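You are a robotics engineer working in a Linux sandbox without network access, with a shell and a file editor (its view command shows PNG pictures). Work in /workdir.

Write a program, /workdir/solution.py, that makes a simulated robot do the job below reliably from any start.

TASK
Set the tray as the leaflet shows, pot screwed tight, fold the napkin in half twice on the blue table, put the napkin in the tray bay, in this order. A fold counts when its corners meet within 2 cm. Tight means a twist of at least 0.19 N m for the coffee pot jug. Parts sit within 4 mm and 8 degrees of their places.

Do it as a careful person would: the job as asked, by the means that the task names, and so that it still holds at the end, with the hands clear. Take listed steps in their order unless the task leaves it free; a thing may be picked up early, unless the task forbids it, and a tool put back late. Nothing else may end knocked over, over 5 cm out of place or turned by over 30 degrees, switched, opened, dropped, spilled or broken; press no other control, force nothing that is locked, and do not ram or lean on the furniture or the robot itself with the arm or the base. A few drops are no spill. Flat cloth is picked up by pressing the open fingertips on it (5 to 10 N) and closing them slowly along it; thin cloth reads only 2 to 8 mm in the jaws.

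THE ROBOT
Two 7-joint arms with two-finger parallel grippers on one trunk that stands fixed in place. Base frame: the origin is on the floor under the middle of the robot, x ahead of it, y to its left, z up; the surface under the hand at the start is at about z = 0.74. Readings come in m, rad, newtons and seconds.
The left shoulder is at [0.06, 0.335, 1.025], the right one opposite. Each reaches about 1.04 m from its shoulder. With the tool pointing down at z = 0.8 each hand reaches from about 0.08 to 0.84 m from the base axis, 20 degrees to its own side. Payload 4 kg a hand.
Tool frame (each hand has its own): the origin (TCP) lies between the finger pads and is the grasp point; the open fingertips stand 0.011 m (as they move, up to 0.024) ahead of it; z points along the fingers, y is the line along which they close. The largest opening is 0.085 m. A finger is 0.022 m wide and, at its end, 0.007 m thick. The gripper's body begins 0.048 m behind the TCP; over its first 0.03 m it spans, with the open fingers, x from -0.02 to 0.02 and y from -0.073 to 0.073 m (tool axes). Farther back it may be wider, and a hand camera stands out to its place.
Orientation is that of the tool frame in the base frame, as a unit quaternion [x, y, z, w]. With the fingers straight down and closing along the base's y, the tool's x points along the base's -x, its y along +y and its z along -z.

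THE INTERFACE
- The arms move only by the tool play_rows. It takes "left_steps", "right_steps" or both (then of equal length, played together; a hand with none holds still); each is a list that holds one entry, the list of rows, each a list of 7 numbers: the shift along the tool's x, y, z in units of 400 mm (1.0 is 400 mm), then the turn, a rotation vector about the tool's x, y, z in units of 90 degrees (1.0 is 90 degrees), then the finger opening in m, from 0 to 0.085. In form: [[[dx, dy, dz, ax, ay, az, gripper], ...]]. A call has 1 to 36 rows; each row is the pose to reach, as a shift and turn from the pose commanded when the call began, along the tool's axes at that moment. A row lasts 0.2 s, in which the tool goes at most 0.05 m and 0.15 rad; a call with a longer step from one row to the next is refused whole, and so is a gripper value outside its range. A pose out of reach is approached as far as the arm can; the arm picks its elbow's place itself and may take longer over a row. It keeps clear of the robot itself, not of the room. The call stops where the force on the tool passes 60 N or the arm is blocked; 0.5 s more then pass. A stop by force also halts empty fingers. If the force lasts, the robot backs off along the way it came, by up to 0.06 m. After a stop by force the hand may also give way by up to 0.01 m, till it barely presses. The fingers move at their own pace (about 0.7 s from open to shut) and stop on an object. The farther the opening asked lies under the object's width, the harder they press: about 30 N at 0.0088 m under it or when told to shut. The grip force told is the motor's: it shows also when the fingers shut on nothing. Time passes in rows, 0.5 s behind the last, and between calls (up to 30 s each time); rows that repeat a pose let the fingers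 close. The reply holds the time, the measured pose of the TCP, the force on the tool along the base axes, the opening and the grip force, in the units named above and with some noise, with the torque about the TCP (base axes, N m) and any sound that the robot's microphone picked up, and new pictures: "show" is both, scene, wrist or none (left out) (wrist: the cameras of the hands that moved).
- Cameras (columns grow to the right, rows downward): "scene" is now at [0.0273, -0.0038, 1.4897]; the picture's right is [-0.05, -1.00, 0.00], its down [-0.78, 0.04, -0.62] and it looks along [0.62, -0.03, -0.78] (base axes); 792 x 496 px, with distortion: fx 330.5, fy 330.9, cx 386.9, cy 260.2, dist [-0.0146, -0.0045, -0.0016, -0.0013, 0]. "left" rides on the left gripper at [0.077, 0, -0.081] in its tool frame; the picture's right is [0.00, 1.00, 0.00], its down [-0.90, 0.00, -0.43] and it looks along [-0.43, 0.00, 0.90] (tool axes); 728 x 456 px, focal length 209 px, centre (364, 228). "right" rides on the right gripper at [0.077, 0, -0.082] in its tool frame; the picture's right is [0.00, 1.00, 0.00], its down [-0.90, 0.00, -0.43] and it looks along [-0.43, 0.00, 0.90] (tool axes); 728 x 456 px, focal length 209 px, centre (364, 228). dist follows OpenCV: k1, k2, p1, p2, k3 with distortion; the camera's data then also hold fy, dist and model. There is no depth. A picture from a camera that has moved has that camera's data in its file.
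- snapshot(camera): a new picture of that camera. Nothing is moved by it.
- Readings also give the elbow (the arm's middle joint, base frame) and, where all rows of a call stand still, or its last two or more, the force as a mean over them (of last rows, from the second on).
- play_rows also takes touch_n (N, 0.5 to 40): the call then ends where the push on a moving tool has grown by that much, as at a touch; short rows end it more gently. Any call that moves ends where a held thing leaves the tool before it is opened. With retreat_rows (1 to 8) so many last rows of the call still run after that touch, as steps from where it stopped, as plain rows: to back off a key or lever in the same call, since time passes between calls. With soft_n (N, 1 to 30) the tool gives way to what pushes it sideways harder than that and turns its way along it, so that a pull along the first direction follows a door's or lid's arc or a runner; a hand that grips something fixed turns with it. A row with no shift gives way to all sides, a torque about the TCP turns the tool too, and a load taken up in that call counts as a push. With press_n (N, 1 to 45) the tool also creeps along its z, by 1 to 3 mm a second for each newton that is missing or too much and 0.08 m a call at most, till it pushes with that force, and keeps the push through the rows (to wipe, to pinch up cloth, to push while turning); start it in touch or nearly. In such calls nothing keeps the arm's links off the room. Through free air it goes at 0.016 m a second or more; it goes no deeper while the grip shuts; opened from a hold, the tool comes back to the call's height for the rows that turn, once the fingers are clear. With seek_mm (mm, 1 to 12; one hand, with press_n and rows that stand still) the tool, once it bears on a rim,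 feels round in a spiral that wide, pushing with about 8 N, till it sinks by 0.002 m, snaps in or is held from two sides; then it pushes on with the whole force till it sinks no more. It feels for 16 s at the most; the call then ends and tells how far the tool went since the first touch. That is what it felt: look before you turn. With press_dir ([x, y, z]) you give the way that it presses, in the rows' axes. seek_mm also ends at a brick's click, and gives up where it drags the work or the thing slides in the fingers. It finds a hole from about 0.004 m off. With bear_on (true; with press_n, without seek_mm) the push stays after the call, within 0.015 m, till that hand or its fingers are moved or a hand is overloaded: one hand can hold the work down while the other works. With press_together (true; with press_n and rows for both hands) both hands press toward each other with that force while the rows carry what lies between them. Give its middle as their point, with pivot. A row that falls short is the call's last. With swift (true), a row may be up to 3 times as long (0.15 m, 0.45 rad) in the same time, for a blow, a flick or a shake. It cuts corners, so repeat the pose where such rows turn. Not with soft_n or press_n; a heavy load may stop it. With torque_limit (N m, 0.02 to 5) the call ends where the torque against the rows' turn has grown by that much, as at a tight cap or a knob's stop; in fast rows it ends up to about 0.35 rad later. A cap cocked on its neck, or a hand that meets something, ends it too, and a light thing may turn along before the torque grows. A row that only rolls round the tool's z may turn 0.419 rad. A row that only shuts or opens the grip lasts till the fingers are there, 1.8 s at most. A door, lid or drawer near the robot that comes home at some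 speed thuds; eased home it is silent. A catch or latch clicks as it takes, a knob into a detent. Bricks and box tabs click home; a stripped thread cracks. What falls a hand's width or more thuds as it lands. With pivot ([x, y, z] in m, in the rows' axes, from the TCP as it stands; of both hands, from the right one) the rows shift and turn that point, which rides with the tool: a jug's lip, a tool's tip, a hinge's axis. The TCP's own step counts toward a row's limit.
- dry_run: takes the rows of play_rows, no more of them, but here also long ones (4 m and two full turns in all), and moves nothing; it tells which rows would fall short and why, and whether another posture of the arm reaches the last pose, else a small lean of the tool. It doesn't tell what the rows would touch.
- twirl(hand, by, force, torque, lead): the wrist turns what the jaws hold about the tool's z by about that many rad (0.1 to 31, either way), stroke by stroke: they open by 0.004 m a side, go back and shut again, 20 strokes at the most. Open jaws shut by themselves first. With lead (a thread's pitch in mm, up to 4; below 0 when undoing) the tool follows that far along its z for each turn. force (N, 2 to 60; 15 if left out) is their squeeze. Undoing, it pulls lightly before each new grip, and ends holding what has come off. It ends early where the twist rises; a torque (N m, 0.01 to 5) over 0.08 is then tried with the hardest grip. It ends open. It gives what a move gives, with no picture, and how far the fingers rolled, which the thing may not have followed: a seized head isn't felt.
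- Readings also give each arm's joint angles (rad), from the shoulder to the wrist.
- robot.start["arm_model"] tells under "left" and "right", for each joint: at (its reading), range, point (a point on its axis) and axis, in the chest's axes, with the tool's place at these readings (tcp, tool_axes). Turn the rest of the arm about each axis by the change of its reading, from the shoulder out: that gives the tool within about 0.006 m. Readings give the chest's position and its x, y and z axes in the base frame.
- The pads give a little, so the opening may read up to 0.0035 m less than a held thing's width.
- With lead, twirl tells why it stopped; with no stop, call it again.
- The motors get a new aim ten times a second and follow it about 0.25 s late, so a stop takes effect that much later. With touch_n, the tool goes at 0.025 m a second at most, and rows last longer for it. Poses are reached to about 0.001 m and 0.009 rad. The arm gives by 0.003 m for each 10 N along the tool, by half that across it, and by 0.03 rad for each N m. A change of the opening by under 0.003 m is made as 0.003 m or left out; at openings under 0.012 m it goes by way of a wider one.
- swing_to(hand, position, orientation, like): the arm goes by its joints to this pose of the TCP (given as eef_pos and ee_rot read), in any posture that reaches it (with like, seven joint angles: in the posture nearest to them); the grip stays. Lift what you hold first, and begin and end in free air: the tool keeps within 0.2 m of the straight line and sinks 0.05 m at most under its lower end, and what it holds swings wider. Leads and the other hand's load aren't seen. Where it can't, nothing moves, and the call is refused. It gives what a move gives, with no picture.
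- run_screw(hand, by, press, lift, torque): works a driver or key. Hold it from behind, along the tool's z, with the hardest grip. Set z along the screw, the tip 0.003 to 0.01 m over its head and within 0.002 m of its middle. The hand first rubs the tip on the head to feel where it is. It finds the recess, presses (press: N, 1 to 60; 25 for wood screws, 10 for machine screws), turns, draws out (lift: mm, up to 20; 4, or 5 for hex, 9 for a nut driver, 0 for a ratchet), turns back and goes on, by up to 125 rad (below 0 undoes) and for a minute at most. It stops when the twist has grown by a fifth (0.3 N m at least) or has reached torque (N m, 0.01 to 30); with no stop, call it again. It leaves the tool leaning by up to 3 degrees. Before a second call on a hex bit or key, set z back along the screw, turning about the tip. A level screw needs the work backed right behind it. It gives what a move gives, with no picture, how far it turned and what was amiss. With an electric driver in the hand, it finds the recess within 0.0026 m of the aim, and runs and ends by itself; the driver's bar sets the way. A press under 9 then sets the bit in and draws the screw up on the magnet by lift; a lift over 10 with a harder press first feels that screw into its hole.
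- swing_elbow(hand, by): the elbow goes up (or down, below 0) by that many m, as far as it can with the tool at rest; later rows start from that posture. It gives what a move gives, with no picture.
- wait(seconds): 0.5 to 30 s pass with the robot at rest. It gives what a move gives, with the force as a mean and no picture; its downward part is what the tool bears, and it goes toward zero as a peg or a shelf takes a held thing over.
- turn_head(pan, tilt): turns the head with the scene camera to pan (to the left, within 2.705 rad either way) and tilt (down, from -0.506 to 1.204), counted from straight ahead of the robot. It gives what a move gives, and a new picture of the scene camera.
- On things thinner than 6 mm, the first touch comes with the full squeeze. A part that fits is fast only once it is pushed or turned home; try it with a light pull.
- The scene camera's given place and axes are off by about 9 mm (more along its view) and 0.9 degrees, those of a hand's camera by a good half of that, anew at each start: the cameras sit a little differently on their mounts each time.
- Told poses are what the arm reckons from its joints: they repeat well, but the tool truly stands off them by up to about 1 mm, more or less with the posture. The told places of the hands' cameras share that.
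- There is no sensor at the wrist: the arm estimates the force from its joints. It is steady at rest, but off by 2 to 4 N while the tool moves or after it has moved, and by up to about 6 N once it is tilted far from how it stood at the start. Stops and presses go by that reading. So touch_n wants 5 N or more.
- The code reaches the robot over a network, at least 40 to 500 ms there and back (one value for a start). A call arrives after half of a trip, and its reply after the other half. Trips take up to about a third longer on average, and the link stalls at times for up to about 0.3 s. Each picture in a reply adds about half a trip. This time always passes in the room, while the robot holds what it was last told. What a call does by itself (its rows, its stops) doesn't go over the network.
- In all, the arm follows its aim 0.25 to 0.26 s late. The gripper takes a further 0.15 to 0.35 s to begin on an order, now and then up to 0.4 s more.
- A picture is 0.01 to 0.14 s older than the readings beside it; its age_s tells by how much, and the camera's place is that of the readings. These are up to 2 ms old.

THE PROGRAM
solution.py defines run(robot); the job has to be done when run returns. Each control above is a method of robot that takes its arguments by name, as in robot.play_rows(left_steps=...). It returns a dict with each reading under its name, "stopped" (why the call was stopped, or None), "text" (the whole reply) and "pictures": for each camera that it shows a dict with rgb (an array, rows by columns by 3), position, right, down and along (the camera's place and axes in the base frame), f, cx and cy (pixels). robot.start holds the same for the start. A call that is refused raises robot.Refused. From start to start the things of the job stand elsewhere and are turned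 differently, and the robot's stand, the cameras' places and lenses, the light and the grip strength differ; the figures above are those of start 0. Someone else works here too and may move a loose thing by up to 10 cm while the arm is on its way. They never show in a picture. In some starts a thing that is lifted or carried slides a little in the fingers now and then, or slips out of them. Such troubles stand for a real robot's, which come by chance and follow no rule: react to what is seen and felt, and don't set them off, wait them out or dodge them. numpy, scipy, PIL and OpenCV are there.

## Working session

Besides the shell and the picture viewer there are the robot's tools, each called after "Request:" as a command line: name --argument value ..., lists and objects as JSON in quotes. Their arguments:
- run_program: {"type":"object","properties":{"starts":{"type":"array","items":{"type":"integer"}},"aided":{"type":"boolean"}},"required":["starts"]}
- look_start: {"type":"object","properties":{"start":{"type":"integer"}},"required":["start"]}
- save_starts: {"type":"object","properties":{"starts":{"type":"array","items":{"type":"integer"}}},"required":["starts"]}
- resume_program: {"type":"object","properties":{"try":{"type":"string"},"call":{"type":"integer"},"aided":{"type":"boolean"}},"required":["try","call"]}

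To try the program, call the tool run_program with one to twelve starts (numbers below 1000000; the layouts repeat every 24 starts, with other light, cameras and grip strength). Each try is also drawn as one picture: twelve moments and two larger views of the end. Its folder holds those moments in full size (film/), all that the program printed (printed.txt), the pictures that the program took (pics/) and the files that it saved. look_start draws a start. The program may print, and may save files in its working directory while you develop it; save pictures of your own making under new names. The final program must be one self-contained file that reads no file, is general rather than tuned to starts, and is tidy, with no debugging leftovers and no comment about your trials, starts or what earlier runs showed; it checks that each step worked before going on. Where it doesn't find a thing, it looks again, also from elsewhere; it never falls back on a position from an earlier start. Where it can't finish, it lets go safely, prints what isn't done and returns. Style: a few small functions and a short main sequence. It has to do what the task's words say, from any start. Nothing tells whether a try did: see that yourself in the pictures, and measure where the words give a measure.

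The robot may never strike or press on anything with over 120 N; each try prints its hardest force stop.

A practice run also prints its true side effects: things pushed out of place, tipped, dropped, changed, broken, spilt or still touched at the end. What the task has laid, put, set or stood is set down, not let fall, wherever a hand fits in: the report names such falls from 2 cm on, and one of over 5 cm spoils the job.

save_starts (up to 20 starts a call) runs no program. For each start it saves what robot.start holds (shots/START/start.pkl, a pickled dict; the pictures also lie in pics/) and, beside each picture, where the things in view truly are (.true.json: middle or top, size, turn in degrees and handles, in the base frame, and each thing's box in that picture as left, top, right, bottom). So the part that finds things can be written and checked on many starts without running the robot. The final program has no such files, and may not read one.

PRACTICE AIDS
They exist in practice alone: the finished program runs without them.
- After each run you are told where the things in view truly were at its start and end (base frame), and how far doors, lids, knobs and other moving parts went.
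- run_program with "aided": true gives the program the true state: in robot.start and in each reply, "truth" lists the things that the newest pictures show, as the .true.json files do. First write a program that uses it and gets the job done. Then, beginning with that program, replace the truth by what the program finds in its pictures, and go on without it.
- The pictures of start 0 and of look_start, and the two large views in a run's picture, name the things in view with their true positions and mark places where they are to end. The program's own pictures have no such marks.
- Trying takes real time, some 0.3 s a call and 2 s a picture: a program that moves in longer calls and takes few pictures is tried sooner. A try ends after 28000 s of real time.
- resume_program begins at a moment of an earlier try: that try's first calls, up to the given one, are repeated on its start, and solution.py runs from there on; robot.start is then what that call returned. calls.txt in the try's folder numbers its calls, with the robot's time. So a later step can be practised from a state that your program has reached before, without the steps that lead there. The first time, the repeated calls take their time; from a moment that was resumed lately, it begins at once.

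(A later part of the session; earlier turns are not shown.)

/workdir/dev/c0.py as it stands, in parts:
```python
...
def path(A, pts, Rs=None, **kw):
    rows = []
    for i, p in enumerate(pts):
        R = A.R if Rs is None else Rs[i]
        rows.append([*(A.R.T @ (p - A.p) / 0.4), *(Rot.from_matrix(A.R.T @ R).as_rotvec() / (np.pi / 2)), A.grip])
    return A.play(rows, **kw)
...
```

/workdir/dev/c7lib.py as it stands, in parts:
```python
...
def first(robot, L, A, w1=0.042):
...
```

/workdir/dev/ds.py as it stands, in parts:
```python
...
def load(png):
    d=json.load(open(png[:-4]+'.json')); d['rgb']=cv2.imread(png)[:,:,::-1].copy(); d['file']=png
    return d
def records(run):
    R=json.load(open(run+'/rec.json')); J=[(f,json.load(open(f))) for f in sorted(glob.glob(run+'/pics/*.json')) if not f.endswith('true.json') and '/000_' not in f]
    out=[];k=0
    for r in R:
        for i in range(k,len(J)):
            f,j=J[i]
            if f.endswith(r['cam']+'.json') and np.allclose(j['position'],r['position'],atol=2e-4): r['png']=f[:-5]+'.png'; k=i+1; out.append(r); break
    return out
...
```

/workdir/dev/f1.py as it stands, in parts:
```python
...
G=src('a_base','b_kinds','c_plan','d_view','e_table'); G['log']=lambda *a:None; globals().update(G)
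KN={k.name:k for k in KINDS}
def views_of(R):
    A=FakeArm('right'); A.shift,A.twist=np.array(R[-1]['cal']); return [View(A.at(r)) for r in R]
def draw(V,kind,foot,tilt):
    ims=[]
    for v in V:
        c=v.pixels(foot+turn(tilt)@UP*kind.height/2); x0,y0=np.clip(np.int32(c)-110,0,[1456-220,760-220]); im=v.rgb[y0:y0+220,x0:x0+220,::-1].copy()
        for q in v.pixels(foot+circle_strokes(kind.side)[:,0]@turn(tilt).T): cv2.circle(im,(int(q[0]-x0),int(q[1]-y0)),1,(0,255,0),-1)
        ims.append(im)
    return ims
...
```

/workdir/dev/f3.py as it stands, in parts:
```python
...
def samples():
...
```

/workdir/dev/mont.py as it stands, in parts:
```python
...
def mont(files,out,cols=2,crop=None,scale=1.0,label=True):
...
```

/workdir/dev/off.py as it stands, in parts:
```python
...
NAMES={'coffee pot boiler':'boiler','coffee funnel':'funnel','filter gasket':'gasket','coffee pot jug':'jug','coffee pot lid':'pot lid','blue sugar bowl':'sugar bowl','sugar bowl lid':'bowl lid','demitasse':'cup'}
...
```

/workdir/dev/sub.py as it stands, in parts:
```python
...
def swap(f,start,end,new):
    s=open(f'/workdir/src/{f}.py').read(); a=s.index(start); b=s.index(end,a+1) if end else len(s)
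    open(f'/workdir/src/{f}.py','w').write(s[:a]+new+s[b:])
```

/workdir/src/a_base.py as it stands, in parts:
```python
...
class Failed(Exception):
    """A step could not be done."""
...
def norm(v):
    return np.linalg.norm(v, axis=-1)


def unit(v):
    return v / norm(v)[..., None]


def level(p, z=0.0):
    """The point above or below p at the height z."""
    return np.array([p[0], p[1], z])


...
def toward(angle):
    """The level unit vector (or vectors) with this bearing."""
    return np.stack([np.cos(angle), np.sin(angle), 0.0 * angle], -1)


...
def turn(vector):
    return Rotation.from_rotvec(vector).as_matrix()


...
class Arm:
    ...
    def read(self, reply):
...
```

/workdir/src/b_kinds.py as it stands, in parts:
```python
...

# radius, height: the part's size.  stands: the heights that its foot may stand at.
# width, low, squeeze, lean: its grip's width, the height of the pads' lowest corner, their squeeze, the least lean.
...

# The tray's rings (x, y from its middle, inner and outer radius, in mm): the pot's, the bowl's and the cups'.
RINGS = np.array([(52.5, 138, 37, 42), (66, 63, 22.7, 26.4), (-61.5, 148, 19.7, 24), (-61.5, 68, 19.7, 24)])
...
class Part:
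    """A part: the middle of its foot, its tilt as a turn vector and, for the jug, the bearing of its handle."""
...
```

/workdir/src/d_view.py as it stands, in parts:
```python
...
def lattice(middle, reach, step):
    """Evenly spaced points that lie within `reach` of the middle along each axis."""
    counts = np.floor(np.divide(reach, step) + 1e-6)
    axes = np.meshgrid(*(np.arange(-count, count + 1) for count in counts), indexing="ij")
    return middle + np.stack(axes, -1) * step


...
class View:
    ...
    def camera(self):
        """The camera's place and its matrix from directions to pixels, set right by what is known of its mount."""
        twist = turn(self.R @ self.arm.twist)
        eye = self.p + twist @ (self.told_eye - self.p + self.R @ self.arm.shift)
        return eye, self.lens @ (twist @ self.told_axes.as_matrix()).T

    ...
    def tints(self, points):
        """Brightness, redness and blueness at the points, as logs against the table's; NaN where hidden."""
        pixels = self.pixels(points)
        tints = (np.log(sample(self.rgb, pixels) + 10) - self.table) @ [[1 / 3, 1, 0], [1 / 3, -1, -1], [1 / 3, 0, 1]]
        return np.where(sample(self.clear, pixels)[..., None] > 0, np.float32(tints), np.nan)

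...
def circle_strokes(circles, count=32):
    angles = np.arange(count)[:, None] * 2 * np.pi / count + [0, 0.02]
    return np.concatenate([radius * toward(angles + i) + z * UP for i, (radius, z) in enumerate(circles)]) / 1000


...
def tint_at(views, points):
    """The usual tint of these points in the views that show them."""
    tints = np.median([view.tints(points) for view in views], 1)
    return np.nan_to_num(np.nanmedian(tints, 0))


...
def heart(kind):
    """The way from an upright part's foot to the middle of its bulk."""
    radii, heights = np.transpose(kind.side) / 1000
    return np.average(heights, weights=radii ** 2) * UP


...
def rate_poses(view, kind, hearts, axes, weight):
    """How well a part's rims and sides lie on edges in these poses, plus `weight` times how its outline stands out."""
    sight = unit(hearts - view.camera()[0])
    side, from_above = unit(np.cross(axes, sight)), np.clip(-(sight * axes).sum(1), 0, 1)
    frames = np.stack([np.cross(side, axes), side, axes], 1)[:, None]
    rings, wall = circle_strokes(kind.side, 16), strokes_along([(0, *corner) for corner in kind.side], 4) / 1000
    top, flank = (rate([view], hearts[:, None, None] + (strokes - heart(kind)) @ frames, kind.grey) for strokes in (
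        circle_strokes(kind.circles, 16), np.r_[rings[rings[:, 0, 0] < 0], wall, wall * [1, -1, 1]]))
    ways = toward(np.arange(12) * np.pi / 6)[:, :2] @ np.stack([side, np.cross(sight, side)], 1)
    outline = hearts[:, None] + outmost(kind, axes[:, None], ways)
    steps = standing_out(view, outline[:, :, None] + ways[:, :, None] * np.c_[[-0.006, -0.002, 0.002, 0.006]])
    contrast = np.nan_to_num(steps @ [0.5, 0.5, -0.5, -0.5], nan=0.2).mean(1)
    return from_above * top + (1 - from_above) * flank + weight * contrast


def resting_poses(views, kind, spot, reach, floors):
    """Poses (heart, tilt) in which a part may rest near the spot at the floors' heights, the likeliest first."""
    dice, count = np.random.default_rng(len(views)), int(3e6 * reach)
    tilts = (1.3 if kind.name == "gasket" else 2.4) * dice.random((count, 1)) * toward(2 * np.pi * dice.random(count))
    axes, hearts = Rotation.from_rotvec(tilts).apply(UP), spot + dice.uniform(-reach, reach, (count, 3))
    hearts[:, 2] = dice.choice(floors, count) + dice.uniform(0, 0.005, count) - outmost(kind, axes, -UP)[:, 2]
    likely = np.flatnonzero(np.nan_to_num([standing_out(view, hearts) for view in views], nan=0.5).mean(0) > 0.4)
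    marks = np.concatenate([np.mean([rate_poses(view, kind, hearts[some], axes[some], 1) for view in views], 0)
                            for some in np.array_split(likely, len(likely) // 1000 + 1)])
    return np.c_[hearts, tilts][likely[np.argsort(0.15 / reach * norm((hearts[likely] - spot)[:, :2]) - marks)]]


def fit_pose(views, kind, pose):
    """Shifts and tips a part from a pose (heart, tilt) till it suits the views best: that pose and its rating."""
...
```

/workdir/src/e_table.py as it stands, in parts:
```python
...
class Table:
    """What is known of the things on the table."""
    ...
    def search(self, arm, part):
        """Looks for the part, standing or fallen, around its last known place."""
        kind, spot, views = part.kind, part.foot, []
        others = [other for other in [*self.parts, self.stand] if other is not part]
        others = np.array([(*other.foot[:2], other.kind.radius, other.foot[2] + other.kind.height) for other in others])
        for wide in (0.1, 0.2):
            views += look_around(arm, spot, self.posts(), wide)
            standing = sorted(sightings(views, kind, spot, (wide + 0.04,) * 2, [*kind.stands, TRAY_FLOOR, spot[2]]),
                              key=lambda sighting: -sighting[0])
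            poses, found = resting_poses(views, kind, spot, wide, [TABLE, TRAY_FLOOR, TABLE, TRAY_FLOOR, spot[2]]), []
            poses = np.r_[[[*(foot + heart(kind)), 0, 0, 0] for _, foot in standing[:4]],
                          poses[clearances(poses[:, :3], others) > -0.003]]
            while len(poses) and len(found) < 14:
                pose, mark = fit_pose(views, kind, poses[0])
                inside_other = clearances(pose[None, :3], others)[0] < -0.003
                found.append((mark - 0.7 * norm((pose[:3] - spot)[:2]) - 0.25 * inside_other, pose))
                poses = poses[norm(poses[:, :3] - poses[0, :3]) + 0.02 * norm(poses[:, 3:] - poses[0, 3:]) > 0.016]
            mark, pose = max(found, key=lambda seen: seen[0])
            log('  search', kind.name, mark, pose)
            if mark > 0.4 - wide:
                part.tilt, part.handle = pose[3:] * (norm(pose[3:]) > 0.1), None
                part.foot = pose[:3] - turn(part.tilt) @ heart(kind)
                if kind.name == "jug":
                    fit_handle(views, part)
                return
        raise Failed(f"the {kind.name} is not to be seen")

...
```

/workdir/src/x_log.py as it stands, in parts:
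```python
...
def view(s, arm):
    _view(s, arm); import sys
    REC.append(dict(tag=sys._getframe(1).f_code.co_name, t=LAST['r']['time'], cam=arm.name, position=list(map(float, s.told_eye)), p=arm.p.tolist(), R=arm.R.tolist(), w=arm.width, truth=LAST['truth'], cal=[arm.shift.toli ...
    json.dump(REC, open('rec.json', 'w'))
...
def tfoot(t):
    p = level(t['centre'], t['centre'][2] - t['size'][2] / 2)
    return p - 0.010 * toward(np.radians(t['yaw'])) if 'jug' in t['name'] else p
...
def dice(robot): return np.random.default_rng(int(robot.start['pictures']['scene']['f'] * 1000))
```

```bash
cd /workdir; for d in runs/051_*; do echo $d; grep -E ' (P[012]|strip|bay|square)' $d/log.txt | cut -c1-130; done
```

```text
runs/051_start1035
100 strip top-low R[-2 3 5] L[-7 4 2] over[18 20 13 20] z[-10 -5 -6 -4] seen-mean R[0 -1] L[-2 -1] sides[133 302 150 300]
141 P0 S=29 x[-3 -4 -2 10] y[-1 3 -4 0] z[-8 -3 14 19] over[20] top 0.774
150 P1 S=17 x[-2 -3 -4 8] y[-2 2 0 0] z[-7 -2 2 7] over[21] top 0.774
156 P2 S=15 x[-1 -3 -4 8] y[-2 1 0 0] z[-7 -2 1 6] over[21] top 0.774
158 square S=15 x[-1 -3 -4 8] y[-2 1 0 0] z[-7 -2 1 6] over[21] seen-mean[-3 0] sides[153 145 149 142] top 0.774 
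194 P0 S=13 x[2 -3 -6 7] y[2 -1 -1 0] z[15 17 17 20] over[-194] top 0.78
206 P1 S=13 x[3 -3 -6 7] y[1 -1 0 1] z[13 16 15 20] over[-194] top 0.78
208 bay S=13 x[3 -3 -6 7] y[1 -1 0 1] z[13 16 15 20] over[-194] seen-mean[-6 0] sides[126 135 132 133] top 0.78 [54 59 -71 54 -77 
runs/051_start1042
93 strip top-low R[-3 4 6] L[-7 7 1] over[19 22 7 14] z[-7 -1 1 2] seen-mean R[2 -3] L[0 2] sides[145 307 153 298]
126 P0 S=13 x[1 -2 -5 5] y[-3 1 2 -1] z[-5 -1 2 8] over[22] top 0.766
132 P1 S=13 x[2 -1 -4 5] y[-3 1 2 -1] z[-5 -1 1 8] over[23] top 0.766
136 P2 S=11 x[1 -1 -4 5] y[-2 1 3 -1] z[-5 -1 0 6] over[23] top 0.766
138 square S=11 x[1 -1 -4 5] y[-2 1 3 -1] z[-5 -1 0 6] over[23] seen-mean[-3 1] sides[154 148 155 144] top 0.766 
168 P0 S=13 x[7 -1 -6 0] y[2 -1 -1 1] z[7 8 9 17] over[-194] top 0.784
177 P1 S=13 x[7 -1 -6 0] y[2 -1 -1 1] z[7 8 9 17] over[-194] top 0.784
179 bay S=13 x[7 -1 -6 0] y[2 -1 -1 1] z[7 8 9 17] over[-194] seen-mean[-4 1] sides[144 145 138 133] top 0.784 [66 55 -77 62 -75 -
runs/051_start1050
110 strip top-low R[-4 5 3] L[-7 6 3] over[17 21 13 20] z[-8 -5 -6 -3] seen-mean R[1 0] L[0 3] sides[134 305 153 301]
148 P0 S=25 x[-2 -6 -2 9] y[-1 3 -3 2] z[-6 -2 12 17] over[19] top 0.763
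154 P1 S=15 x[0 -4 -3 7] y[-3 0 0 1] z[-6 -2 3 7] over[21] top 0.762
158 P2 S=14 x[0 -4 -4 7] y[-2 1 1 -1] z[-6 -2 3 7] over[21] top 0.762
160 square S=14 x[0 -4 -4 7] y[-2 1 1 -1] z[-6 -2 3 7] over[21] seen-mean[-3 0] sides[152 145 152 149] top 0.762 
191 P0 S=10 x[2 -3 -4 5] y[3 -2 -1 -2] z[7 7 9 13] over[-193] top 0.771
200 P1 S=10 x[2 -3 -4 5] y[3 -2 -1 -2] z[7 7 9 13] over[-193] top 0.771
201 bay S=10 x[2 -3 -4 5] y[3 -2 -1 -2] z[7 7 9 13] over[-193] seen-mean[-2 1] sides[142 135 147 142] top 0.771 [64 56 -78 51 -75 
runs/051_start1051
104 strip top-low R[-2 5 5] L[-7 5 1] over[18 20 13 20] z[-12 -7 -7 -6] seen-mean R[1 0] L[0 2] sides[140 304 150 301]
144 P0 S=32 x[-2 -4 -2 8] y[-4 0 4 1] z[-14 -9 13 17] over[22] top 0.772
151 P1 S=19 x[-1 -3 -4 6] y[-5 -1 6 0] z[-13 -7 2 5] over[23] top 0.772
158 P2 S=19 x[-1 -3 -4 7] y[-5 -1 6 0] z[-13 -7 1 4] over[24] top 0.772
160 square S=19 x[-1 -3 -4 7] y[-5 -1 6 0] z[-13 -7 1 4] over[24] seen-mean[-3 -2] sides[155 148 150 142] top 0.772 
194 P0 S=14 x[4 -3 -6 4] y[1 -1 0 1] z[7 9 15 21] over[-190] top 0.789
204 P1 S=11 x[4 -4 -5 5] y[1 -1 0 0] z[7 8 8 14] over[-190] top 0.788
207 bay S=11 x[4 -4 -5 5] y[1 -1 0 0] z[7 8 8 14] over[-190] seen-mean[-2 2] sides[151 144 137 136] top 0.788 [65 56 -86 68 -79 -7
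runs/051_start1061
93 strip top-low R[-3 6 6] L[-6 6 1] over[19 22 14 20] z[-10 -4 -4 -3] seen-mean R[2 -1] L[0 3] sides[139 306 150 299]
128 P0 S=13 x[-1 -2 -4 6] y[-2 2 1 0] z[-8 -7 -7 3] over[20] top 0.772
133 P1 S=12 x[-1 -1 -4 5] y[-2 2 0 1] z[-8 -7 -7 3] over[20] top 0.772
138 P2 S=12 x[-1 -1 -3 5] y[-2 2 0 1] z[-7 -6 -7 3] over[21] top 0.772
140 square S=12 x[-1 -1 -3 5] y[-2 2 0 1] z[-7 -6 -7 3] over[21] seen-mean[-3 1] sides[153 148 151 147] top 0.772 
173 P0 S=9 x[2 -1 -4 4] y[2 -1 -3 1] z[7 7 8 11] over[-191] top 0.767
181 P1 S=9 x[2 -1 -4 4] y[3 0 -3 2] z[7 7 8 11] over[-191] top 0.767
183 bay S=9 x[2 -1 -4 4] y[3 0 -3 2] z[7 7 8 11] over[-191] seen-mean[-3 0] sides[144 147 146 141] top 0.767 [58 62 -85 62 -77 -85
runs/051_start1066
101 strip top-low R[-3 5 6] L[-8 4 2] over[17 20 12 20] z[-11 -5 -6 -4] seen-mean R[0 0] L[-4 0] sides[136 303 150 298]
135 P0 S=27 x[-4 -6 -1 10] y[-2 1 1 -1] z[-10 -4 11 14] over[19] top 0.771
142 P1 S=17 x[-3 -5 -1 9] y[-2 0 4 -1] z[-9 -2 1 4] over[21] top 0.771
148 P2 S=17 x[-3 -5 -1 9] y[-2 0 4 -3] z[-9 -3 -1 4] over[21] top 0.771
150 square S=17 x[-3 -5 -1 9] y[-2 0 4 -3] z[-9 -3 -1 4] over[21] seen-mean[-3 -1] sides[151 144 147 146] top 0.771 
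184 P0 S=15 x[-2 -5 -2 8] y[2 -2 0 -1] z[12 18 19 24] over[-191] top 0.777
193 P1 S=16 x[-2 -5 -2 8] y[2 -1 0 -1] z[7 14 15 20] over[-191] top 0.777
195 bay S=16 x[-2 -5 -2 8] y[2 -1 0 -1] z[7 14 15 20] over[-191] seen-mean[-3 0] sides[141 144 142 138] top 0.777 [59 55 -81 60 -7
runs/051_start1075
85 strip top-low R[-5 6 3] L[-8 7 0] over[16 21 12 20] z[-9 -6 -6 -6] seen-mean R[-2 -3] L[-2 0] sides[133 306 151 298]
118 P0 S=24 x[-4 -8 1 11] y[1 4 -1 -4] z[-6 -3 8 11] over[18] top 0.765
124 P1 S=19 x[-3 -7 0 10] y[0 4 1 -5] z[-6 -2 1 3] over[19] top 0.765
129 P2 S=21 x[-3 -7 0 10] y[0 4 2 -7] z[-6 -2 1 4] over[19] top 0.765
131 square S=21 x[-3 -7 0 10] y[0 4 2 -7] z[-6 -2 1 4] over[19] seen-mean[-6 -4] sides[151 144 148 144] top 0.765 
164 P0 S=16 x[2 -8 -2 7] y[3 1 2 -5] z[7 8 9 12] over[-195] top 0.777
172 P1 S=16 x[2 -8 -2 7] y[3 1 2 -5] z[7 8 9 13] over[-195] top 0.777
174 bay S=16 x[2 -8 -2 7] y[3 1 2 -5] z[7 8 9 13] over[-195] seen-mean[-5 -3] sides[142 145 139 142] top 0.777 [66 58 -75 62 -75 -
runs/051_start1085
105 strip top-low R[-3 4 5] L[-7 6 0] over[20 23 13 20] z[-10 -5 -2 -2] seen-mean R[3 2] L[0 5] sides[149 306 153 302]
142 P0 S=20 x[-1 -5 -1 6] y[-2 -1 -2 4] z[-10 -6 -4 8] over[20] top 0.769
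149 P1 S=16 x[-1 -5 1 5] y[-1 0 -3 5] z[-11 -6 -4 3] over[20] top 0.769
155 P2 S=15 x[-1 -5 0 5] y[-1 0 -3 6] z[-10 -6 -4 3] over[20] top 0.769
157 square S=15 x[-1 -5 0 5] y[-1 0 -3 6] z[-10 -6 -4 3] over[20] seen-mean[0 3] sides[153 147 149 154] top 0.769 
193 P0 S=16 x[1 -3 -1 4] y[5 -1 -9 4] z[7 7 8 16] over[-193] top 0.765
203 P1 S=16 x[1 -4 -2 3] y[5 -2 -10 5] z[7 7 8 12] over[-194] top 0.765
206 bay S=16 x[1 -4 -2 3] y[5 -2 -10 5] z[7 7 8 12] over[-194] seen-mean[1 -5] sides[145 147 141 150] top 0.765 [65 62 -80 60 -74 
```

```bash
cd /workdir; cat > dev/g1.py <<'E'
"""dataset of look_around triples from closed-loop runs; evaluates Table.search variants"""
from f1 import *
import re
def samples2(pats):
    for run in sorted(sum([glob.glob(f'/workdir/runs/{p}_start*') for p in pats],[])):
        R=records(run); L=[(int(m[1]),m[2]) for m in re.finditer(r'(\d+)   search (\D+?) [-\d]',open(run+'/log.txt').read())]
        i=0; last=None
        while i<len(R):
            if R[i]['tag']!='look_around': i+=1; continue
            rs=R[i:i+3]; i+=3
            name=[n for t,n in L if abs(t-rs[-1]['t'])<1.5]
            if not name or len(rs)<3: continue
            aims=np.array([np.array(r['p'])+np.array(r['R'])@[.03,0,.2] for r in rs])
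            if aims[:,2].mean()>.77: continue          # wide round
            spot=np.average(aims,0,weights=[.3,.3,.4]); T={}
            for r in rs:
                for t in r['truth']: T[t['name'],round(t['centre'][0],2),round(t['centre'][1],2)]=t
            c=[t for t in T.values() if NAMES.get(t['name'])==name[0]]
            if not c: continue
            t=min(c,key=lambda t:norm((t['centre']-spot)[:2])-.001*t['tilt'])
            if last is not None and last[0]==name[0] and norm(np.array(t['centre'])-last[1])<.004: continue
            last=name[0],np.array(t['centre'])
            yield f'{run[-4:]}.{i}',dict(kind=name[0],truth=t,spot=spot),rs,[u for u in T.values() if u is not t and not(u['name']==t['name'] and norm(np.array(u['centre'])-t['centre'])<.01)]
def err(k,foot,tilt,m):
    d=foot+turn(tilt)@UP*k.height/2-m['truth']['centre']
    return max(0,norm(d)-(.010 if k.name=='jug' else 0))*1e3,np.degrees(np.arccos(turn(tilt)[2,2]))-m['truth']['tilt']
def alls():
    import f3
    for tag,m,rs,C,others in f3.samples():
        T={}
        for r in rs:
            for t in r['truth']:
                if norm(t['centre']-C)>.002: T[t['name'],round(t['centre'][0],2),round(t['centre'][1],2)]=t
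        yield tag,m,rs,list(T.values())
    yield from samples2(['050','053'])
if __name__=='__main__':
  os.chdir('/workdir'); cnt=0; out=[]
  for tag,m,rs,others in alls():
    if m['truth']['tilt']<7: continue
    cnt+=1
    if cnt%2!=int(sys.argv[1]) or (sys.argv[3:] and m['kind'] not in sys.argv[3:]): continue
    V=views_of(rs); k=KN[m['kind']]; t0=time.time(); L=[]; calls=[]
    def la(*a):
        calls.append(1)
        if len(calls)>1: raise Failed()
        return V
    G['look_around']=la; G['log']=lambda *a:L.append(a); G['LAST']={'truth':[]}
    T=Table.__new__(Table); T.posts=lambda:0; p=Part(k,level(m['spot'],.81))
    rest=[t for t in others if t['name']=='funnel rest']
    T.stand=Part(STAND,level(np.array(rest[0]['centre'])-.035*toward(np.radians(rest[0]['yaw'])),.74) if rest else np.zeros(3))
    T.parts=[p,*[Part(KN[NAMES[t['name']]],tfoot(t)) for t in others if t['name'] in NAMES]]
    F=[]; _fp=fit_pose
    def fp(*a): r=_fp(*a); F.append(r); return r
    G['fit_pose']=fp
    try: T.search(None,p); ok=True
    except Failed: ok=False
    pose=L[0][3]; e=err(k,pose[:3]-turn(pose[3:])@heart(k),pose[3:],m); good=lambda e:e[0]<5 and abs(e[1])<12
    E=[err(k,q[:3]-turn(q[3:])@heart(k),q[3:],m) for q,_ in F]; first=[i for i,x in enumerate(E) if good(x)]
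    print(tag,k.name,m['truth']['tilt'],'OK' if good(e) else 'BAD','acc' if ok else 'REJ',f'{L[0][2]:.2f} {e[0]:.0f}/{e[1]:.0f}','first',first[:1],f'{time.time()-t0:.0f}s',flush=True)
    out.append((tag,m,F,E))
  pickle.dump(out,open(f'/tmp/g1_{sys.argv[2]}_{sys.argv[1]}.pkl','wb'))
E
cd /workdir; export OMP_NUM_THREADS=1 OPENBLAS_NUM_THREADS=1; (python dev/g1.py 0 a > /tmp/a0.txt 2>&1 & python dev/g1.py 1 a > /tmp/a1.txt 2>&1; wait); cat /tmp/a0.txt /tmp/a1.txt | grep -c .; cat /tmp/a0.txt /tmp/a1.txt | grep -v 'OK acc'
```

```text
16
Traceback (most recent call last):
  File "/workdir/dev/g1.py", line 38, in <module>
    for tag,m,rs,others in alls():
                           ~~~~^^
  File "/workdir/dev/g1.py", line 33, in alls
    if norm(t['centre']-C)>.002: T[t['name'],round(t['centre'][0],2),round(t['centre'][1],2)]=t
            ~^^^^^^^^^^
KeyError: 'centre'
Traceback (most recent call last):
  File "/workdir/dev/g1.py", line 38, in <module>
    for tag,m,rs,others in alls():
                           ~~~~^^
  File "/workdir/dev/g1.py", line 33, in alls
    if norm(t['centre']-C)>.002: T[t['name'],round(t['centre'][0],2),round(t['centre'][1],2)]=t
            ~^^^^^^^^^^
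KeyError: 'centre'
```

```bash
cd /workdir; sed -i "s/if norm(t\['centre'\]-C)>.002: T/if 'centre' in t and norm(t['centre']-C)>.002: T/; s/for t in r\['truth'\]: T\[t/for t in [t for t in r['truth'] if 'centre' in t]: T[t/" dev/g1.py; export OMP_NUM_THREADS=1 OPENBLAS_NUM_THREADS=1; (python dev/g1.py 0 a > /tmp/a0.txt 2>&1 & python dev/g1.py 1 a > /tmp/a1.txt 2>&1; wait); cat /tmp/a0.txt /tmp/a1.txt | grep -c .; cat /tmp/a0.txt /tmp/a1.txt | grep -v 'OK acc'
```

```text
84
60.2 funnel 62 BAD REJ 0.28 24/-12 first [] 8s
61.2 funnel 62 BAD acc 0.35 129/-10 first [5] 13s
61.7 sugar bowl 76 BAD REJ 0.28 193/75 first [] 11s
62.6 sugar bowl 76 BAD acc 0.43 6/31 first [10] 14s
62.9 cup 180 BAD acc 0.62 6/-3 first [] 7s
63.8 sugar bowl 168 BAD acc 0.44 9/-17 first [] 14s
1039.51 cup 62 BAD acc 0.33 85/94 first [] 14s
2026.19 funnel 64 BAD REJ 0.26 25/-6 first [] 10s
60.1 boiler 103 OK REJ 0.25 2/-1 first [7] 9s
63.10 bowl lid 107 BAD REJ 0.25 8/-89 first [] 13s
64.9 bowl lid 130 BAD acc 0.60 45/-128 first [5] 15s
65.9 sugar bowl 76 BAD acc 0.42 263/82 first [] 12s
1032.23 funnel 62 BAD acc 0.34 111/-6 first [] 10s
1038.22 funnel 180 BAD acc 0.36 9/-114 first [] 6s
1039.43 sugar bowl 172 BAD acc 0.36 126/-15 first [] 10s
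1040.51 sugar bowl 76 BAD acc 0.50 5/41 first [3] 12s
```

```bash
cd /workdir; cat /tmp/a0.txt /tmp/a1.txt | grep -E 'funnel|sugar' | sort; cat > dev/g2.py <<'E'
from g1 import *
os.chdir('/workdir')
D={o[0]:o for f in glob.glob(f'/tmp/g1_{sys.argv[1]}_*.pkl') for o in pickle.load(open(f,'rb'))}; ims=[]
for tag,m,rs,others in alls():
    if tag not in sys.argv[2:]: continue
    V=views_of(rs); k=KN[m['kind']]; C=np.array(m['truth']['centre']); best=[]
    for h in np.arange(12)*np.pi/6:
        t=np.radians(m['truth']['tilt'])*toward(h); ax=turn(t)@UP
        q,mark=fit_pose(V,k,np.r_[C-ax*(k.height/2-heart(k)[2]),t]); e=err(k,q[:3]-turn(q[3:])@heart(k),q[3:],m)
        best.append((mark-(e[0]>5 or abs(e[1])>15),q))
    mark,q=max(best,key=lambda b:b[0]); print(tag,'true',round(mark,2),'dist',mm(norm((C-m['spot'])[:2])),'z',C[2],'found',[round(f[1],2) for f in D[tag][2]][:14])
    ims+=draw(V,k,q[:3]-turn(q[3:])@heart(k),q[3:])
mont(ims,'v/m.png',6)
E
rm -f v/m.png; python dev/g2.py a 60.2 61.2 2026.19 1032.23 61.7 62.6 65.9 1040.51 1039.51 64.9
```

```text
1032.108 sugar bowl 10 OK acc 0.60 2/4 first [0] 10s
1032.23 funnel 62 BAD acc 0.34 111/-6 first [] 10s
1033.19 funnel 62 OK acc 0.40 2/-0 first [2] 9s
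1037.19 funnel 62 OK acc 0.41 3/1 first [3] 11s
1038.22 funnel 180 BAD acc 0.36 9/-114 first [] 6s
1039.43 sugar bowl 172 BAD acc 0.36 126/-15 first [] 10s
1040.22 funnel 77 OK acc 0.38 4/1 first [3] 11s
1040.51 sugar bowl 76 BAD acc 0.50 5/41 first [3] 12s
1044.19 funnel 45 OK acc 0.58 1/1 first [2] 12s
2026.19 funnel 64 BAD REJ 0.26 25/-6 first [] 10s
60.2 funnel 62 BAD REJ 0.28 24/-12 first [] 8s
61.2 funnel 62 BAD acc 0.35 129/-10 first [5] 13s
61.7 sugar bowl 76 BAD REJ 0.28 193/75 first [] 11s
62.1 funnel 62 OK acc 0.34 2/0 first [5] 10s
62.6 sugar bowl 76 BAD acc 0.43 6/31 first [10] 14s
63.2 funnel 62 OK acc 0.45 2/-1 first [4] 8s
63.8 sugar bowl 168 BAD acc 0.44 9/-17 first [] 14s
64.8 sugar bowl 45 OK acc 0.56 1/-1 first [0] 15s
65.2 funnel 62 OK acc 0.39 3/0 first [4] 10s
65.9 sugar bowl 76 BAD acc 0.42 263/82 first [] 12s
60.2 true 0.34 dist [39] z 0.76 found [np.float64(0.28), np.float64(0.19), np.float64(0.24), np.float64(0.24), np.float64(0.31), np.float64(0.25), np.float64(0.28), np.float64(0.27), np.float64(0.26), np.float64(0.27), np.float64(0.3), np.float64(0.31), np.float64(0.29), np.float64(0.25)]
61.2 true 0.37 dist [35] z 0.754 found [np.float64(0.22), np.float64(0.24), np.float64(0.29), np.float64(0.29), np.float64(0.41), np.float64(0.37), np.float64(0.34), np.float64(0.25), np.float64(0.4), np.float64(0.25), np.float64(0.33), np.float64(0.35), np.float64(0.29), np.float64(0.33)]
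61.7 true 0.27 dist [171] z 0.764 found [np.float64(0.26), np.float64(0.24), np.float64(0.28), np.float64(0.27), np.float64(0.28), np.float64(0.27), np.float64(0.24), np.float64(0.24), np.float64(0.3), np.float64(0.25), np.float64(0.24), np.float64(0.26), np.float64(0.26), np.float64(0.28)]
62.6 true 0.45 dist [29] z 0.763 found [np.float64(0.29), np.float64(0.36), np.float64(0.2), np.float64(0.42), np.float64(0.39), np.float64(0.45), np.float64(0.4), np.float64(0.36), np.float64(0.39), np.float64(0.38), np.float64(0.45), np.float64(0.4), np.float64(0.38), np.float64(0.41)]
64.9 true 0.55 dist [37] z 0.76 found [np.float64(0.32), np.float64(0.36), np.float64(0.65), np.float64(0.65), np.float64(0.62), np.float64(0.55), np.float64(0.39), np.float64(0.38), np.float64(0.53), np.float64(0.36), np.float64(0.36), np.float64(0.38), np.float64(0.51), np.float64(0.42)]
65.9 true 0.46 dist [168] z 0.763 found [np.float64(0.39), np.float64(0.19), np.float64(0.32), np.float64(0.5), np.float64(0.38), np.float64(0.36), np.float64(0.32), np.float64(0.5), np.float64(0.36), np.float64(0.39), np.float64(0.47), np.float64(0.32), np.float64(0.32), np.float64(0.33)]
1032.23 true 0.3 dist [64] z 0.76 found [np.float64(0.37), np.float64(0.25), np.float64(0.29), np.float64(0.36), np.float64(0.25), np.float64(0.28), np.float64(0.3), np.float64(0.26), np.float64(0.26), np.float64(0.31), np.float64(0.29), np.float64(0.31), np.float64(0.29), np.float64(0.23)]
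1039.51 true 0.39 dist [47] z 0.765 found [np.float64(0.26), np.float64(0.1), np.float64(0.32), np.float64(0.31), np.float64(0.3), np.float64(0.34), np.float64(0.26), np.float64(0.36), np.float64(0.26), np.float64(0.22), np.float64(0.28), np.float64(0.2), np.float64(0.26), np.float64(0.25)]
1040.51 true 0.52 dist [41] z 0.769 found [np.float64(0.16), np.float64(0.28), np.float64(0.51), np.float64(0.51), np.float64(0.53), np.float64(0.45), np.float64(0.53), np.float64(0.44), np.float64(0.52), np.float64(0.41), np.float64(0.44), np.float64(0.53), np.float64(0.39), np.float64(0.47)]
2026.19 true 0.35 dist [27] z 0.76 found [np.float64(0.27), np.float64(0.24), np.float64(0.34), np.float64(0.26), np.float64(0.26), np.float64(0.27), np.float64(0.26), np.float64(0.27), np.float64(0.27), np.float64(0.26), np.float64(0.25), np.float64(0.21), np.float64(0.28), np.float64(0.28)]
```

View /workdir/v/m.png

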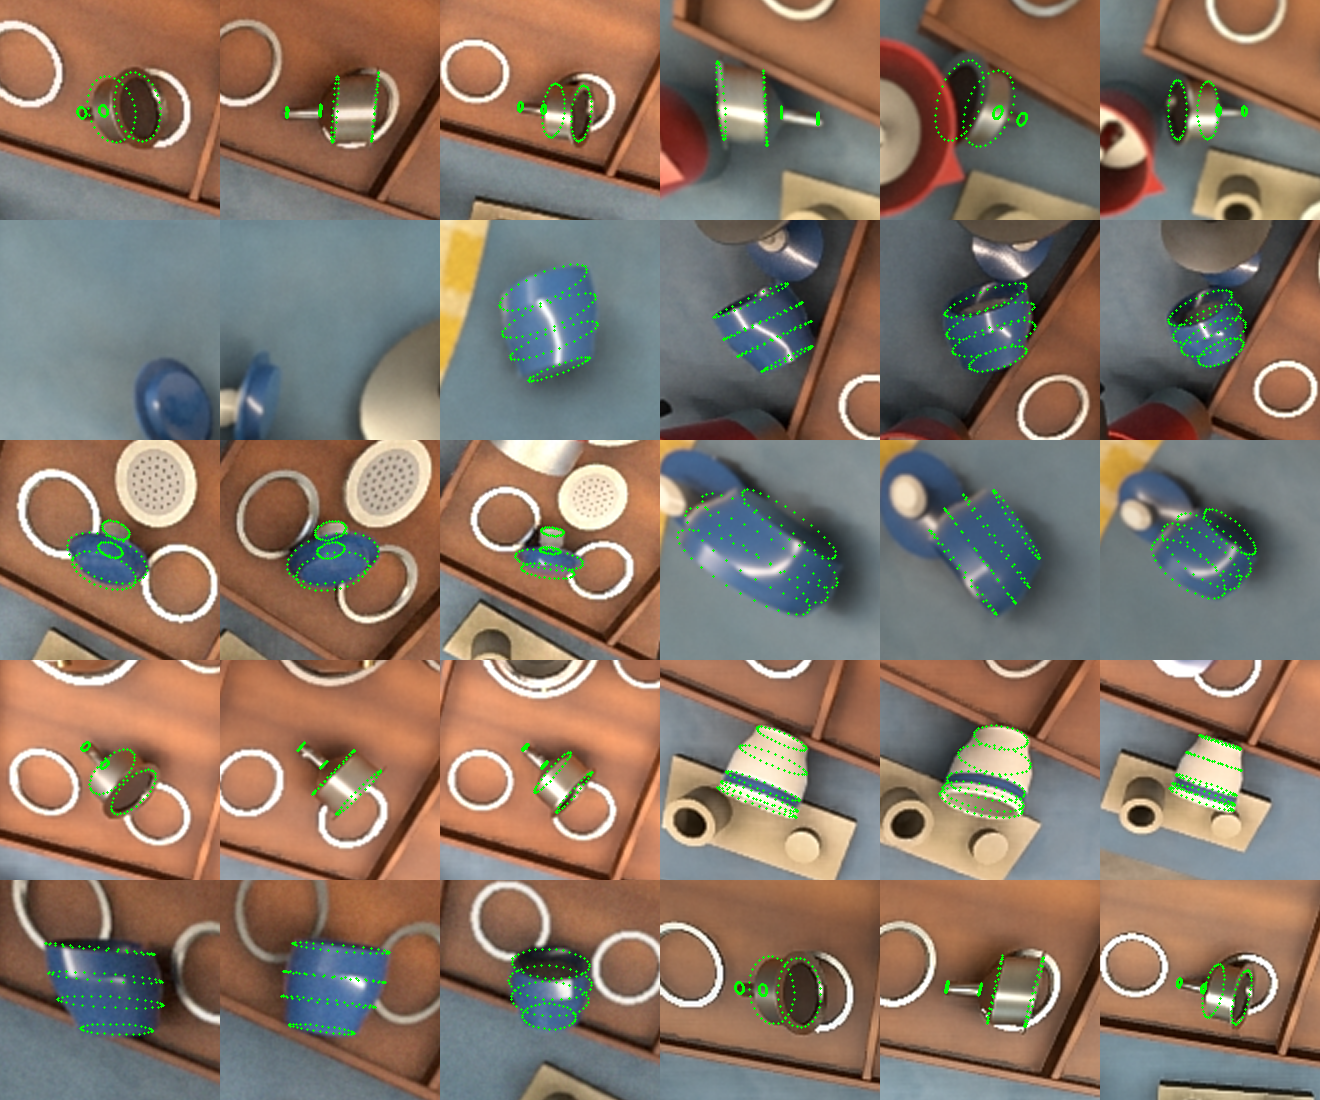

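```bash
cd /workdir; rm -rf src_old4; cp -r src src_old4; cat /tmp/a0.txt /tmp/a1.txt | awk '{n=$2; i=3; if ($3 !~ /^[0-9]+$/) {n=$2" "$3; i=4}; a[n]=a[n]" "$i} END{for(k in a) print k, a[k]}'; cat > dev/g3.py <<'E'
"""tints seen on the true poses of fallen parts: patch (when facing) and heart"""
from g1 import *
os.chdir('/workdir')
D={o[0]:o for f in glob.glob(f'/tmp/g1_a_*.pkl') for o in pickle.load(open(f,'rb'))}
for tag,m,rs,others in alls():
    if tag not in D or m['truth']['tilt']<40: continue
    g=[(f[1],f[0]) for f,e in zip(*D[tag][2:]) if e[0]<5 and abs(e[1])<12]
    if not g: continue
    V=views_of(rs); k=KN[m['kind']]; q=max(g,key=lambda x:x[0])[1]; R=turn(q[3:]); pts=q[:3]+(circle_strokes([k.patch])[:,0]-heart(k))@R.T
    s=''
    for v in V:
        c=unit(v.camera()[0]-q[:3])@R[:,2]
        s+=f' | {c:.2f} '+(str(np.round(np.nanmedian(v.tints(pts),0)-k.tint,1)) if c>.25 else '')
    print(k.name,m['truth']['tilt'],s,'heart',np.round(tint_at(V,lattice(q[:3],[.006]*3,.003).reshape(-1,3)),2))
E
python dev/g3.py | sort
```

```text
bowl lid  27 19 40 107 130
sugar bowl  76 76 168 45 10 76 172 76
funnel  62 62 62 62 77 64 62 62 62 62 180 45
gasket  26 60 31 58 53 23 52 33 18 12 35 8
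pot lid  41 29 33 22 39 21 7 31
jug  21 22 75 12 40 77 18 90 36 84 74 38 15
cup  74 33 180 74 74 74 73 73 62 74 74 74 74 93 51 74 73 16 73 30 73
boiler  24 103 23 27 23
boiler 103  | -0.25  | -0.68  | -0.39  heart [-0.12  0.27 -0.25]
bowl lid 130  | -0.51  | -0.58  | -0.27  heart [-0.26 -0.19  0.25]
bowl lid 40  | 0.93 [-0.1  0.   0. ] | 0.48 [-0.2  0.1 -0. ] | 0.67 [-0.1  0.1 -0.1] heart [-0.04  0.11  0.04]
cup 51  | 0.73 [-0.2 -0.   0. ] | 0.37 [ 0.2 -0.   0. ] | 0.77 [-0.5 -0.   0. ] heart [-0.95  0.22 -0.21]
cup 73  | 0.06  | 0.23  | 0.53 [-0.8 -0.  -0. ] heart [ 0.15  0.11 -0.06]
cup 73  | 0.27 [0.1 0.  0. ] | 0.07  | 0.52 [-0.3 -0.1  0.1] heart [ 0.45  0.15 -0.15]
cup 73  | 0.29 [ 0.2 -0.   0. ] | -0.15  | -0.21  heart [ 0.49  0.15 -0.15]
cup 73  | 0.31 [ 0.2 -0.   0. ] | -0.31  | -0.13  heart [ 0.48  0.08 -0.11]
cup 73  | 0.40 [ 0.1 -0.   0. ] | -0.28  | 0.07  heart [ 0.44  0.12 -0.08]
cup 74  | 0.03  | 0.22  | 0.48 [-0.8  0.  -0. ] heart [ 0.27  0.11 -0.14]
cup 74  | 0.16  | -0.27  | -0.29  heart [ 0.55  0.14 -0.14]
cup 74  | 0.18  | 0.13  | 0.51 [-0.5 -0.   0. ] heart [ 0.35  0.11 -0.07]
cup 74  | 0.28 [ 0. -0.  0.] | -0.25  | -0.20  heart [ 0.45  0.13 -0.11]
cup 74  | 0.31 [ 0.1 -0.   0. ] | -0.33  | -0.04  heart [ 0.47  0.14 -0.11]
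cup 74  | 0.35 [-0.1 -0.   0. ] | -0.31  | -0.09  heart [ 0.46  0.15 -0.15]
cup 74  | 0.35 [-0.1 -0.   0. ] | -0.32  | -0.10  heart [ 0.59  0.22 -0.19]
cup 74  | 0.38 [ 0. -0.  0.] | -0.31  | -0.01  heart [ 0.45  0.15 -0.13]
cup 74  | 0.38 [-0. -0.  0.] | -0.29  | -0.06  heart [ 0.47  0.11 -0.13]
cup 93  | -0.12  | -0.26  | 0.19  heart [ 0.55  0.15 -0.04]
funnel 45  | 0.78 [-0.3  0.   0. ] | 0.60 [-0.3 -0.  -0. ] | 0.92 [-0.3  0.  -0. ] heart [-0.77  0.38 -0.25]
funnel 62  | -0.05  | 0.62 [-0.8  0.4  0. ] | 0.33 [-0.7 -0.1  0. ] heart [-0.11  0.24 -0.16]
funnel 62  | 0.05  | 0.69 [-0.5 -0.   0. ] | 0.39 [-0.2 -0.1  0. ] heart [-0.15  0.27 -0.25]
funnel 62  | 0.62 [-0.5  0.  -0. ] | -0.00  | 0.41 [-0.3  0.  -0. ] heart [-0.09  0.26 -0.19]
funnel 62  | 0.68 [-0.3  0.  -0. ] | 0.04  | 0.33 [-0.3 -0.  -0. ] heart [ 0.02  0.2  -0.19]
funnel 62  | 0.68 [-0.4 -0.   0. ] | 0.15  | 0.23  heart [-0.07  0.24 -0.22]
funnel 62  | 0.72 [-0.5  0.  -0. ] | 0.26 [-0.2 -0.1  0. ] | 0.67 [-0.5  0.  -0. ] heart [-0.92  0.42 -0.29]
funnel 77  | -0.29  | 0.43 [-0.5 -0.   0. ] | 0.05  heart [-0.13  0.22 -0.2 ]
gasket 52  | 0.45 [-0.2  0.  -0. ] | 0.63 [-0.3  0.  -0. ] | 0.28 [-0.1  0.  -0. ] heart [ 0.28  0.22 -0.2 ]
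gasket 53  | 0.44 [-0.2  0.  -0. ] | 0.49 [-0.3  0.  -0. ] | 0.18  heart [ 0.29  0.22 -0.2 ]
gasket 58  | 0.35 [-0.2 -0.   0. ] | 0.47 [-0.4  0.   0. ] | 0.10  heart [ 0.23  0.18 -0.17]
gasket 60  | 0.35 [-0.2  0.   0. ] | 0.50 [-0.3 -0.   0. ] | 0.13  heart [ 0.22  0.18 -0.16]
jug 40  | 0.62 [ 0.1  0.1 -0. ] | 0.57 [ 0.1  0.1 -0. ] | 0.82 [ 0.1  0.1 -0. ] heart [-0.64  1.29 -0.3 ]
jug 74  | -0.28  | 0.34 [0.2 0.1 0. ] | -0.10  heart [-0.64  1.25 -0.26]
jug 75  | 0.09  | -0.14  | 0.36 [-0.2 -0.3  0.1] heart [-0.31  1.13 -0.26]
jug 77  | -0.25  | 0.00  | -0.33  heart [-0.38  1.22 -0.26]
jug 84  | -0.18  | 0.13  | 0.08  heart [-0.17  1.02 -0.22]
jug 90  | 0.04  | -0.59  | -0.19  heart [-0.17  0.73 -0.22]
pot lid 41  | 0.45 [-0.4 -0.1  0.1] | 0.75 [-0.3 -0.   0. ] | 0.74 [-0.4 -0.   0.1] heart [-0.51  0.23 -0.19]
sugar bowl 45  | 0.34 [-0.5 -0.2  0.3] | 0.81 [-0.1 -0.  -0. ] | 0.72 [-0.1  0.   0. ] heart [ 0.34  0.19 -0.16]
sugar bowl 76  | -0.01  | 0.27 [-0.8 -0.1  0.2] | 0.36 [-0.9 -0.   0.1] heart [-0.04 -0.03  0.18]
sugar bowl 76  | 0.09  | 0.01  | 0.43 [-1.3  0.1 -0. ] heart [-0.02 -0.1   0.22]
```

```bash
cd /workdir; cat > /tmp/e.py <<'E'
import sys; sys.path.insert(0,'/workdir/dev'); from sub import *
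swap('b_kinds','# radius, height','# The tray\'s rings','''# radius, height: the part's size.  stands: the heights that its foot may stand at.  lies: its tilt once knocked over.
# width, low, squeeze, lean: its grip's width, the height of the pads' lowest corner, their squeeze, the least lean.
# side, circles: its profile and the circles that show from above, as (radius, height) in mm.
# grey: how much its edges show in brightness rather than in colour.
# patch, tint: a circle on it and that circle's brightness, redness and blueness, as logs against the table's.
Kind = namedtuple("Kind", "name radius height stands lies width low squeeze lean side circles grey patch tint")
KINDS = [
    Kind("boiler", 0.036, 0.064, [TABLE], 1.8, 0.054, 0.0435, 0.010, 0.3,
         [(35, 0), (35.5, 22), (27, 42), (27, 55), (23.5, 64)],
         [(20.8, 64), (23.5, 64), (27, 56), (35, 12), (19.8, 4)], 1.0, (8, 64), (-0.7, 0.24, -0.24)),
    Kind("funnel", 0.023, 0.049, [TABLE + 0.0145, TABLE], 1.08, 0.046, 0.037, 0.005, 0.2,
         [(3.2, 0), (3.2, 19), (18.7, 27), (18.7, 47.5), (23, 49)],
         [(16.6, 49), (23, 49)], 1.0, (8, 49), (-0.5, 0.41, -0.26)),
    Kind("gasket", 0.023, 0.006, [TABLE + 0.019, TABLE], 0.0, 0.046, 0.001, 0.005, 0.2,
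         [(22.8, 0), (22.8, 6)],
         [(22.8, 6), (22.8, 2), (16.8, 6)], 1.0, (8, 6), (0.41, 0.19, -0.17)),
    Kind("jug", 0.037, 0.070, [TABLE], 1.33, 0.073, 0.055, 0.010, 0.2,
         [(27, 0), (27, 21), (36.5, 70)],
         [(35, 70), (33.6, 70), (36, 70), (27, 21), (4.5, 58)], 0.4, (28, 70), (-1.15, 1.37, -0.31)),
    Kind("pot lid", 0.036, 0.034, [TABLE], 2.3, 0.016, 0.019, 0.010, 0.2,
         [(32, 0), (36, 8), (7, 17), (8.5, 33)],
         [(36, 8), (9, 31.5), (7, 34.5)], 1.0, (28, 10), (-0.03, 0.23, -0.2)),
    Kind("sugar bowl", 0.025, 0.036, [TABLE], 1.33, 0.050, 0.012, 0.006, 0.3,
         [(17, 0), (24, 13), (25, 24), (23, 36)],
         [(19.5, 36), (23, 36), (19.5, 27), (24.5, 26)], 0.0, (8, 30), (0.47, 0.2, -0.18)),
    Kind("bowl lid", 0.023, 0.030, [TABLE], 2.2, 0.016, 0.017, 0.008, 0.3,
         [(18, 0), (23, 8), (7, 15), (8, 29)],
         [(23, 8.5), (8.5, 27), (5, 30)], 0.4, (19, 10), (-0.14, -0.13, 0.22)),
    Kind("cup", 0.025, 0.044, [TABLE], 1.29, 0.049, 0.028, 0.006, 0.3,
         [(16, 0), (21.5, 15), (23.3, 33), (24.2, 40), (24.8, 44)],
         [(24.8, 44), (21, 44), (13.5, 4)], 1.0, (8, 44), (-0.18, 0.25, -0.24)),
]
STAND = Kind("funnel stand", 0.018, 0.039, [TABLE], 0, 0, 0, 0, 0, [],
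             [(16.1, 39), (10.2, 39)], 1.0, (13, 39), (0.32, 0.23, -0.28))

''')
sub('d_view','''    return from_above * top + (1 - from_above) * flank + weight * contrast
''','''    patch = view.tints(hearts[:, None] + (circle_strokes([kind.patch], 4)[:, 0] - heart(kind)) @ frames[:, 0])
    off_tint = norm(np.maximum((patch - kind.tint) * [0.3, 1, 1], [0, -9, -9])).mean(1) / (1 + abs(kind.tint[1]))
    top += 0.1 - 0.7 * np.nan_to_num(off_tint, nan=0.15)
    at_rest = np.exp(-((np.arccos(axes[:, 2]) - kind.lies) / 0.12) ** 2)
    return from_above * top + (1 - from_above) * flank + weight * contrast + 0.04 * at_rest
''','''    tilts = (1.3 if kind.name == "gasket" else 2.4) * dice.random((count, 1)) * toward(2 * np.pi * dice.random(count))
''','''    tilts = np.where(dice.random(count) < 0.5, kind.lies, dice.uniform(0, 1.3 + 0.5 * kind.lies, count))
    tilts = tilts[:, None] * toward(2 * np.pi * dice.random(count))
''')
sub('e_table','other.kind.radius, other.foot[2] + other.kind.height) for other in others])','''other.kind.radius + 0.4 * kind.radius, other.foot[2] + other.kind.height)
                           for other in others])''')
E
python /tmp/e.py; export OMP_NUM_THREADS=1 OPENBLAS_NUM_THREADS=1; (python dev/g1.py 0 b > /tmp/b0.txt 2>&1 & python dev/g1.py 1 b > /tmp/b1.txt 2>&1; wait); cat /tmp/b0.txt /tmp/b1.txt | grep -c .; cat /tmp/b0.txt /tmp/b1.txt | grep -v 'OK acc'; grep -h funnel /tmp/b?.txt
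```

```text
84
61.7 sugar bowl 76 BAD REJ 0.28 201/31 first [] 12s
62.9 cup 180 BAD acc 0.35 3/-107 first [] 9s
63.8 sugar bowl 168 BAD acc 0.42 7/-25 first [] 12s
65.2 funnel 62 BAD acc 0.46 82/-2 first [7] 10s
1040.22 funnel 77 BAD acc 0.38 175/-60 first [11] 12s
60.1 boiler 103 OK REJ 0.29 2/-1 first [3] 9s
60.12 bowl lid 40 BAD acc 0.32 3/58 first [] 12s
62.4 pot lid 39 BAD acc 0.42 7/28 first [3] 11s
63.10 bowl lid 107 BAD REJ 0.27 68/19 first [9] 13s
65.9 sugar bowl 76 BAD acc 0.38 264/-68 first [] 12s
1032.23 funnel 62 BAD acc 0.37 106/-4 first [] 11s
1038.22 funnel 180 BAD acc 0.30 14/-122 first [] 8s
1039.43 sugar bowl 172 BAD acc 0.35 130/-64 first [] 11s
1040.51 sugar bowl 76 BAD acc 0.51 5/41 first [4] 12s
60.2 funnel 62 OK acc 0.33 2/-0 first [5] 9s
61.2 funnel 62 OK acc 0.35 3/2 first [4] 14s
62.1 funnel 62 OK acc 0.34 2/0 first [6] 13s
65.2 funnel 62 BAD acc 0.46 82/-2 first [7] 10s
1040.22 funnel 77 BAD acc 0.38 175/-60 first [11] 12s
2026.19 funnel 64 OK acc 0.34 1/-0 first [7] 10s
63.2 funnel 62 OK acc 0.43 2/-1 first [8] 10s
1032.23 funnel 62 BAD acc 0.37 106/-4 first [] 11s
1033.19 funnel 62 OK acc 0.37 3/-0 first [2] 10s
1037.19 funnel 62 OK acc 0.45 3/2 first [3] 12s
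1038.22 funnel 180 BAD acc 0.30 14/-122 first [] 8s
1044.19 funnel 45 OK acc 0.70 0/1 first [2] 13s
```

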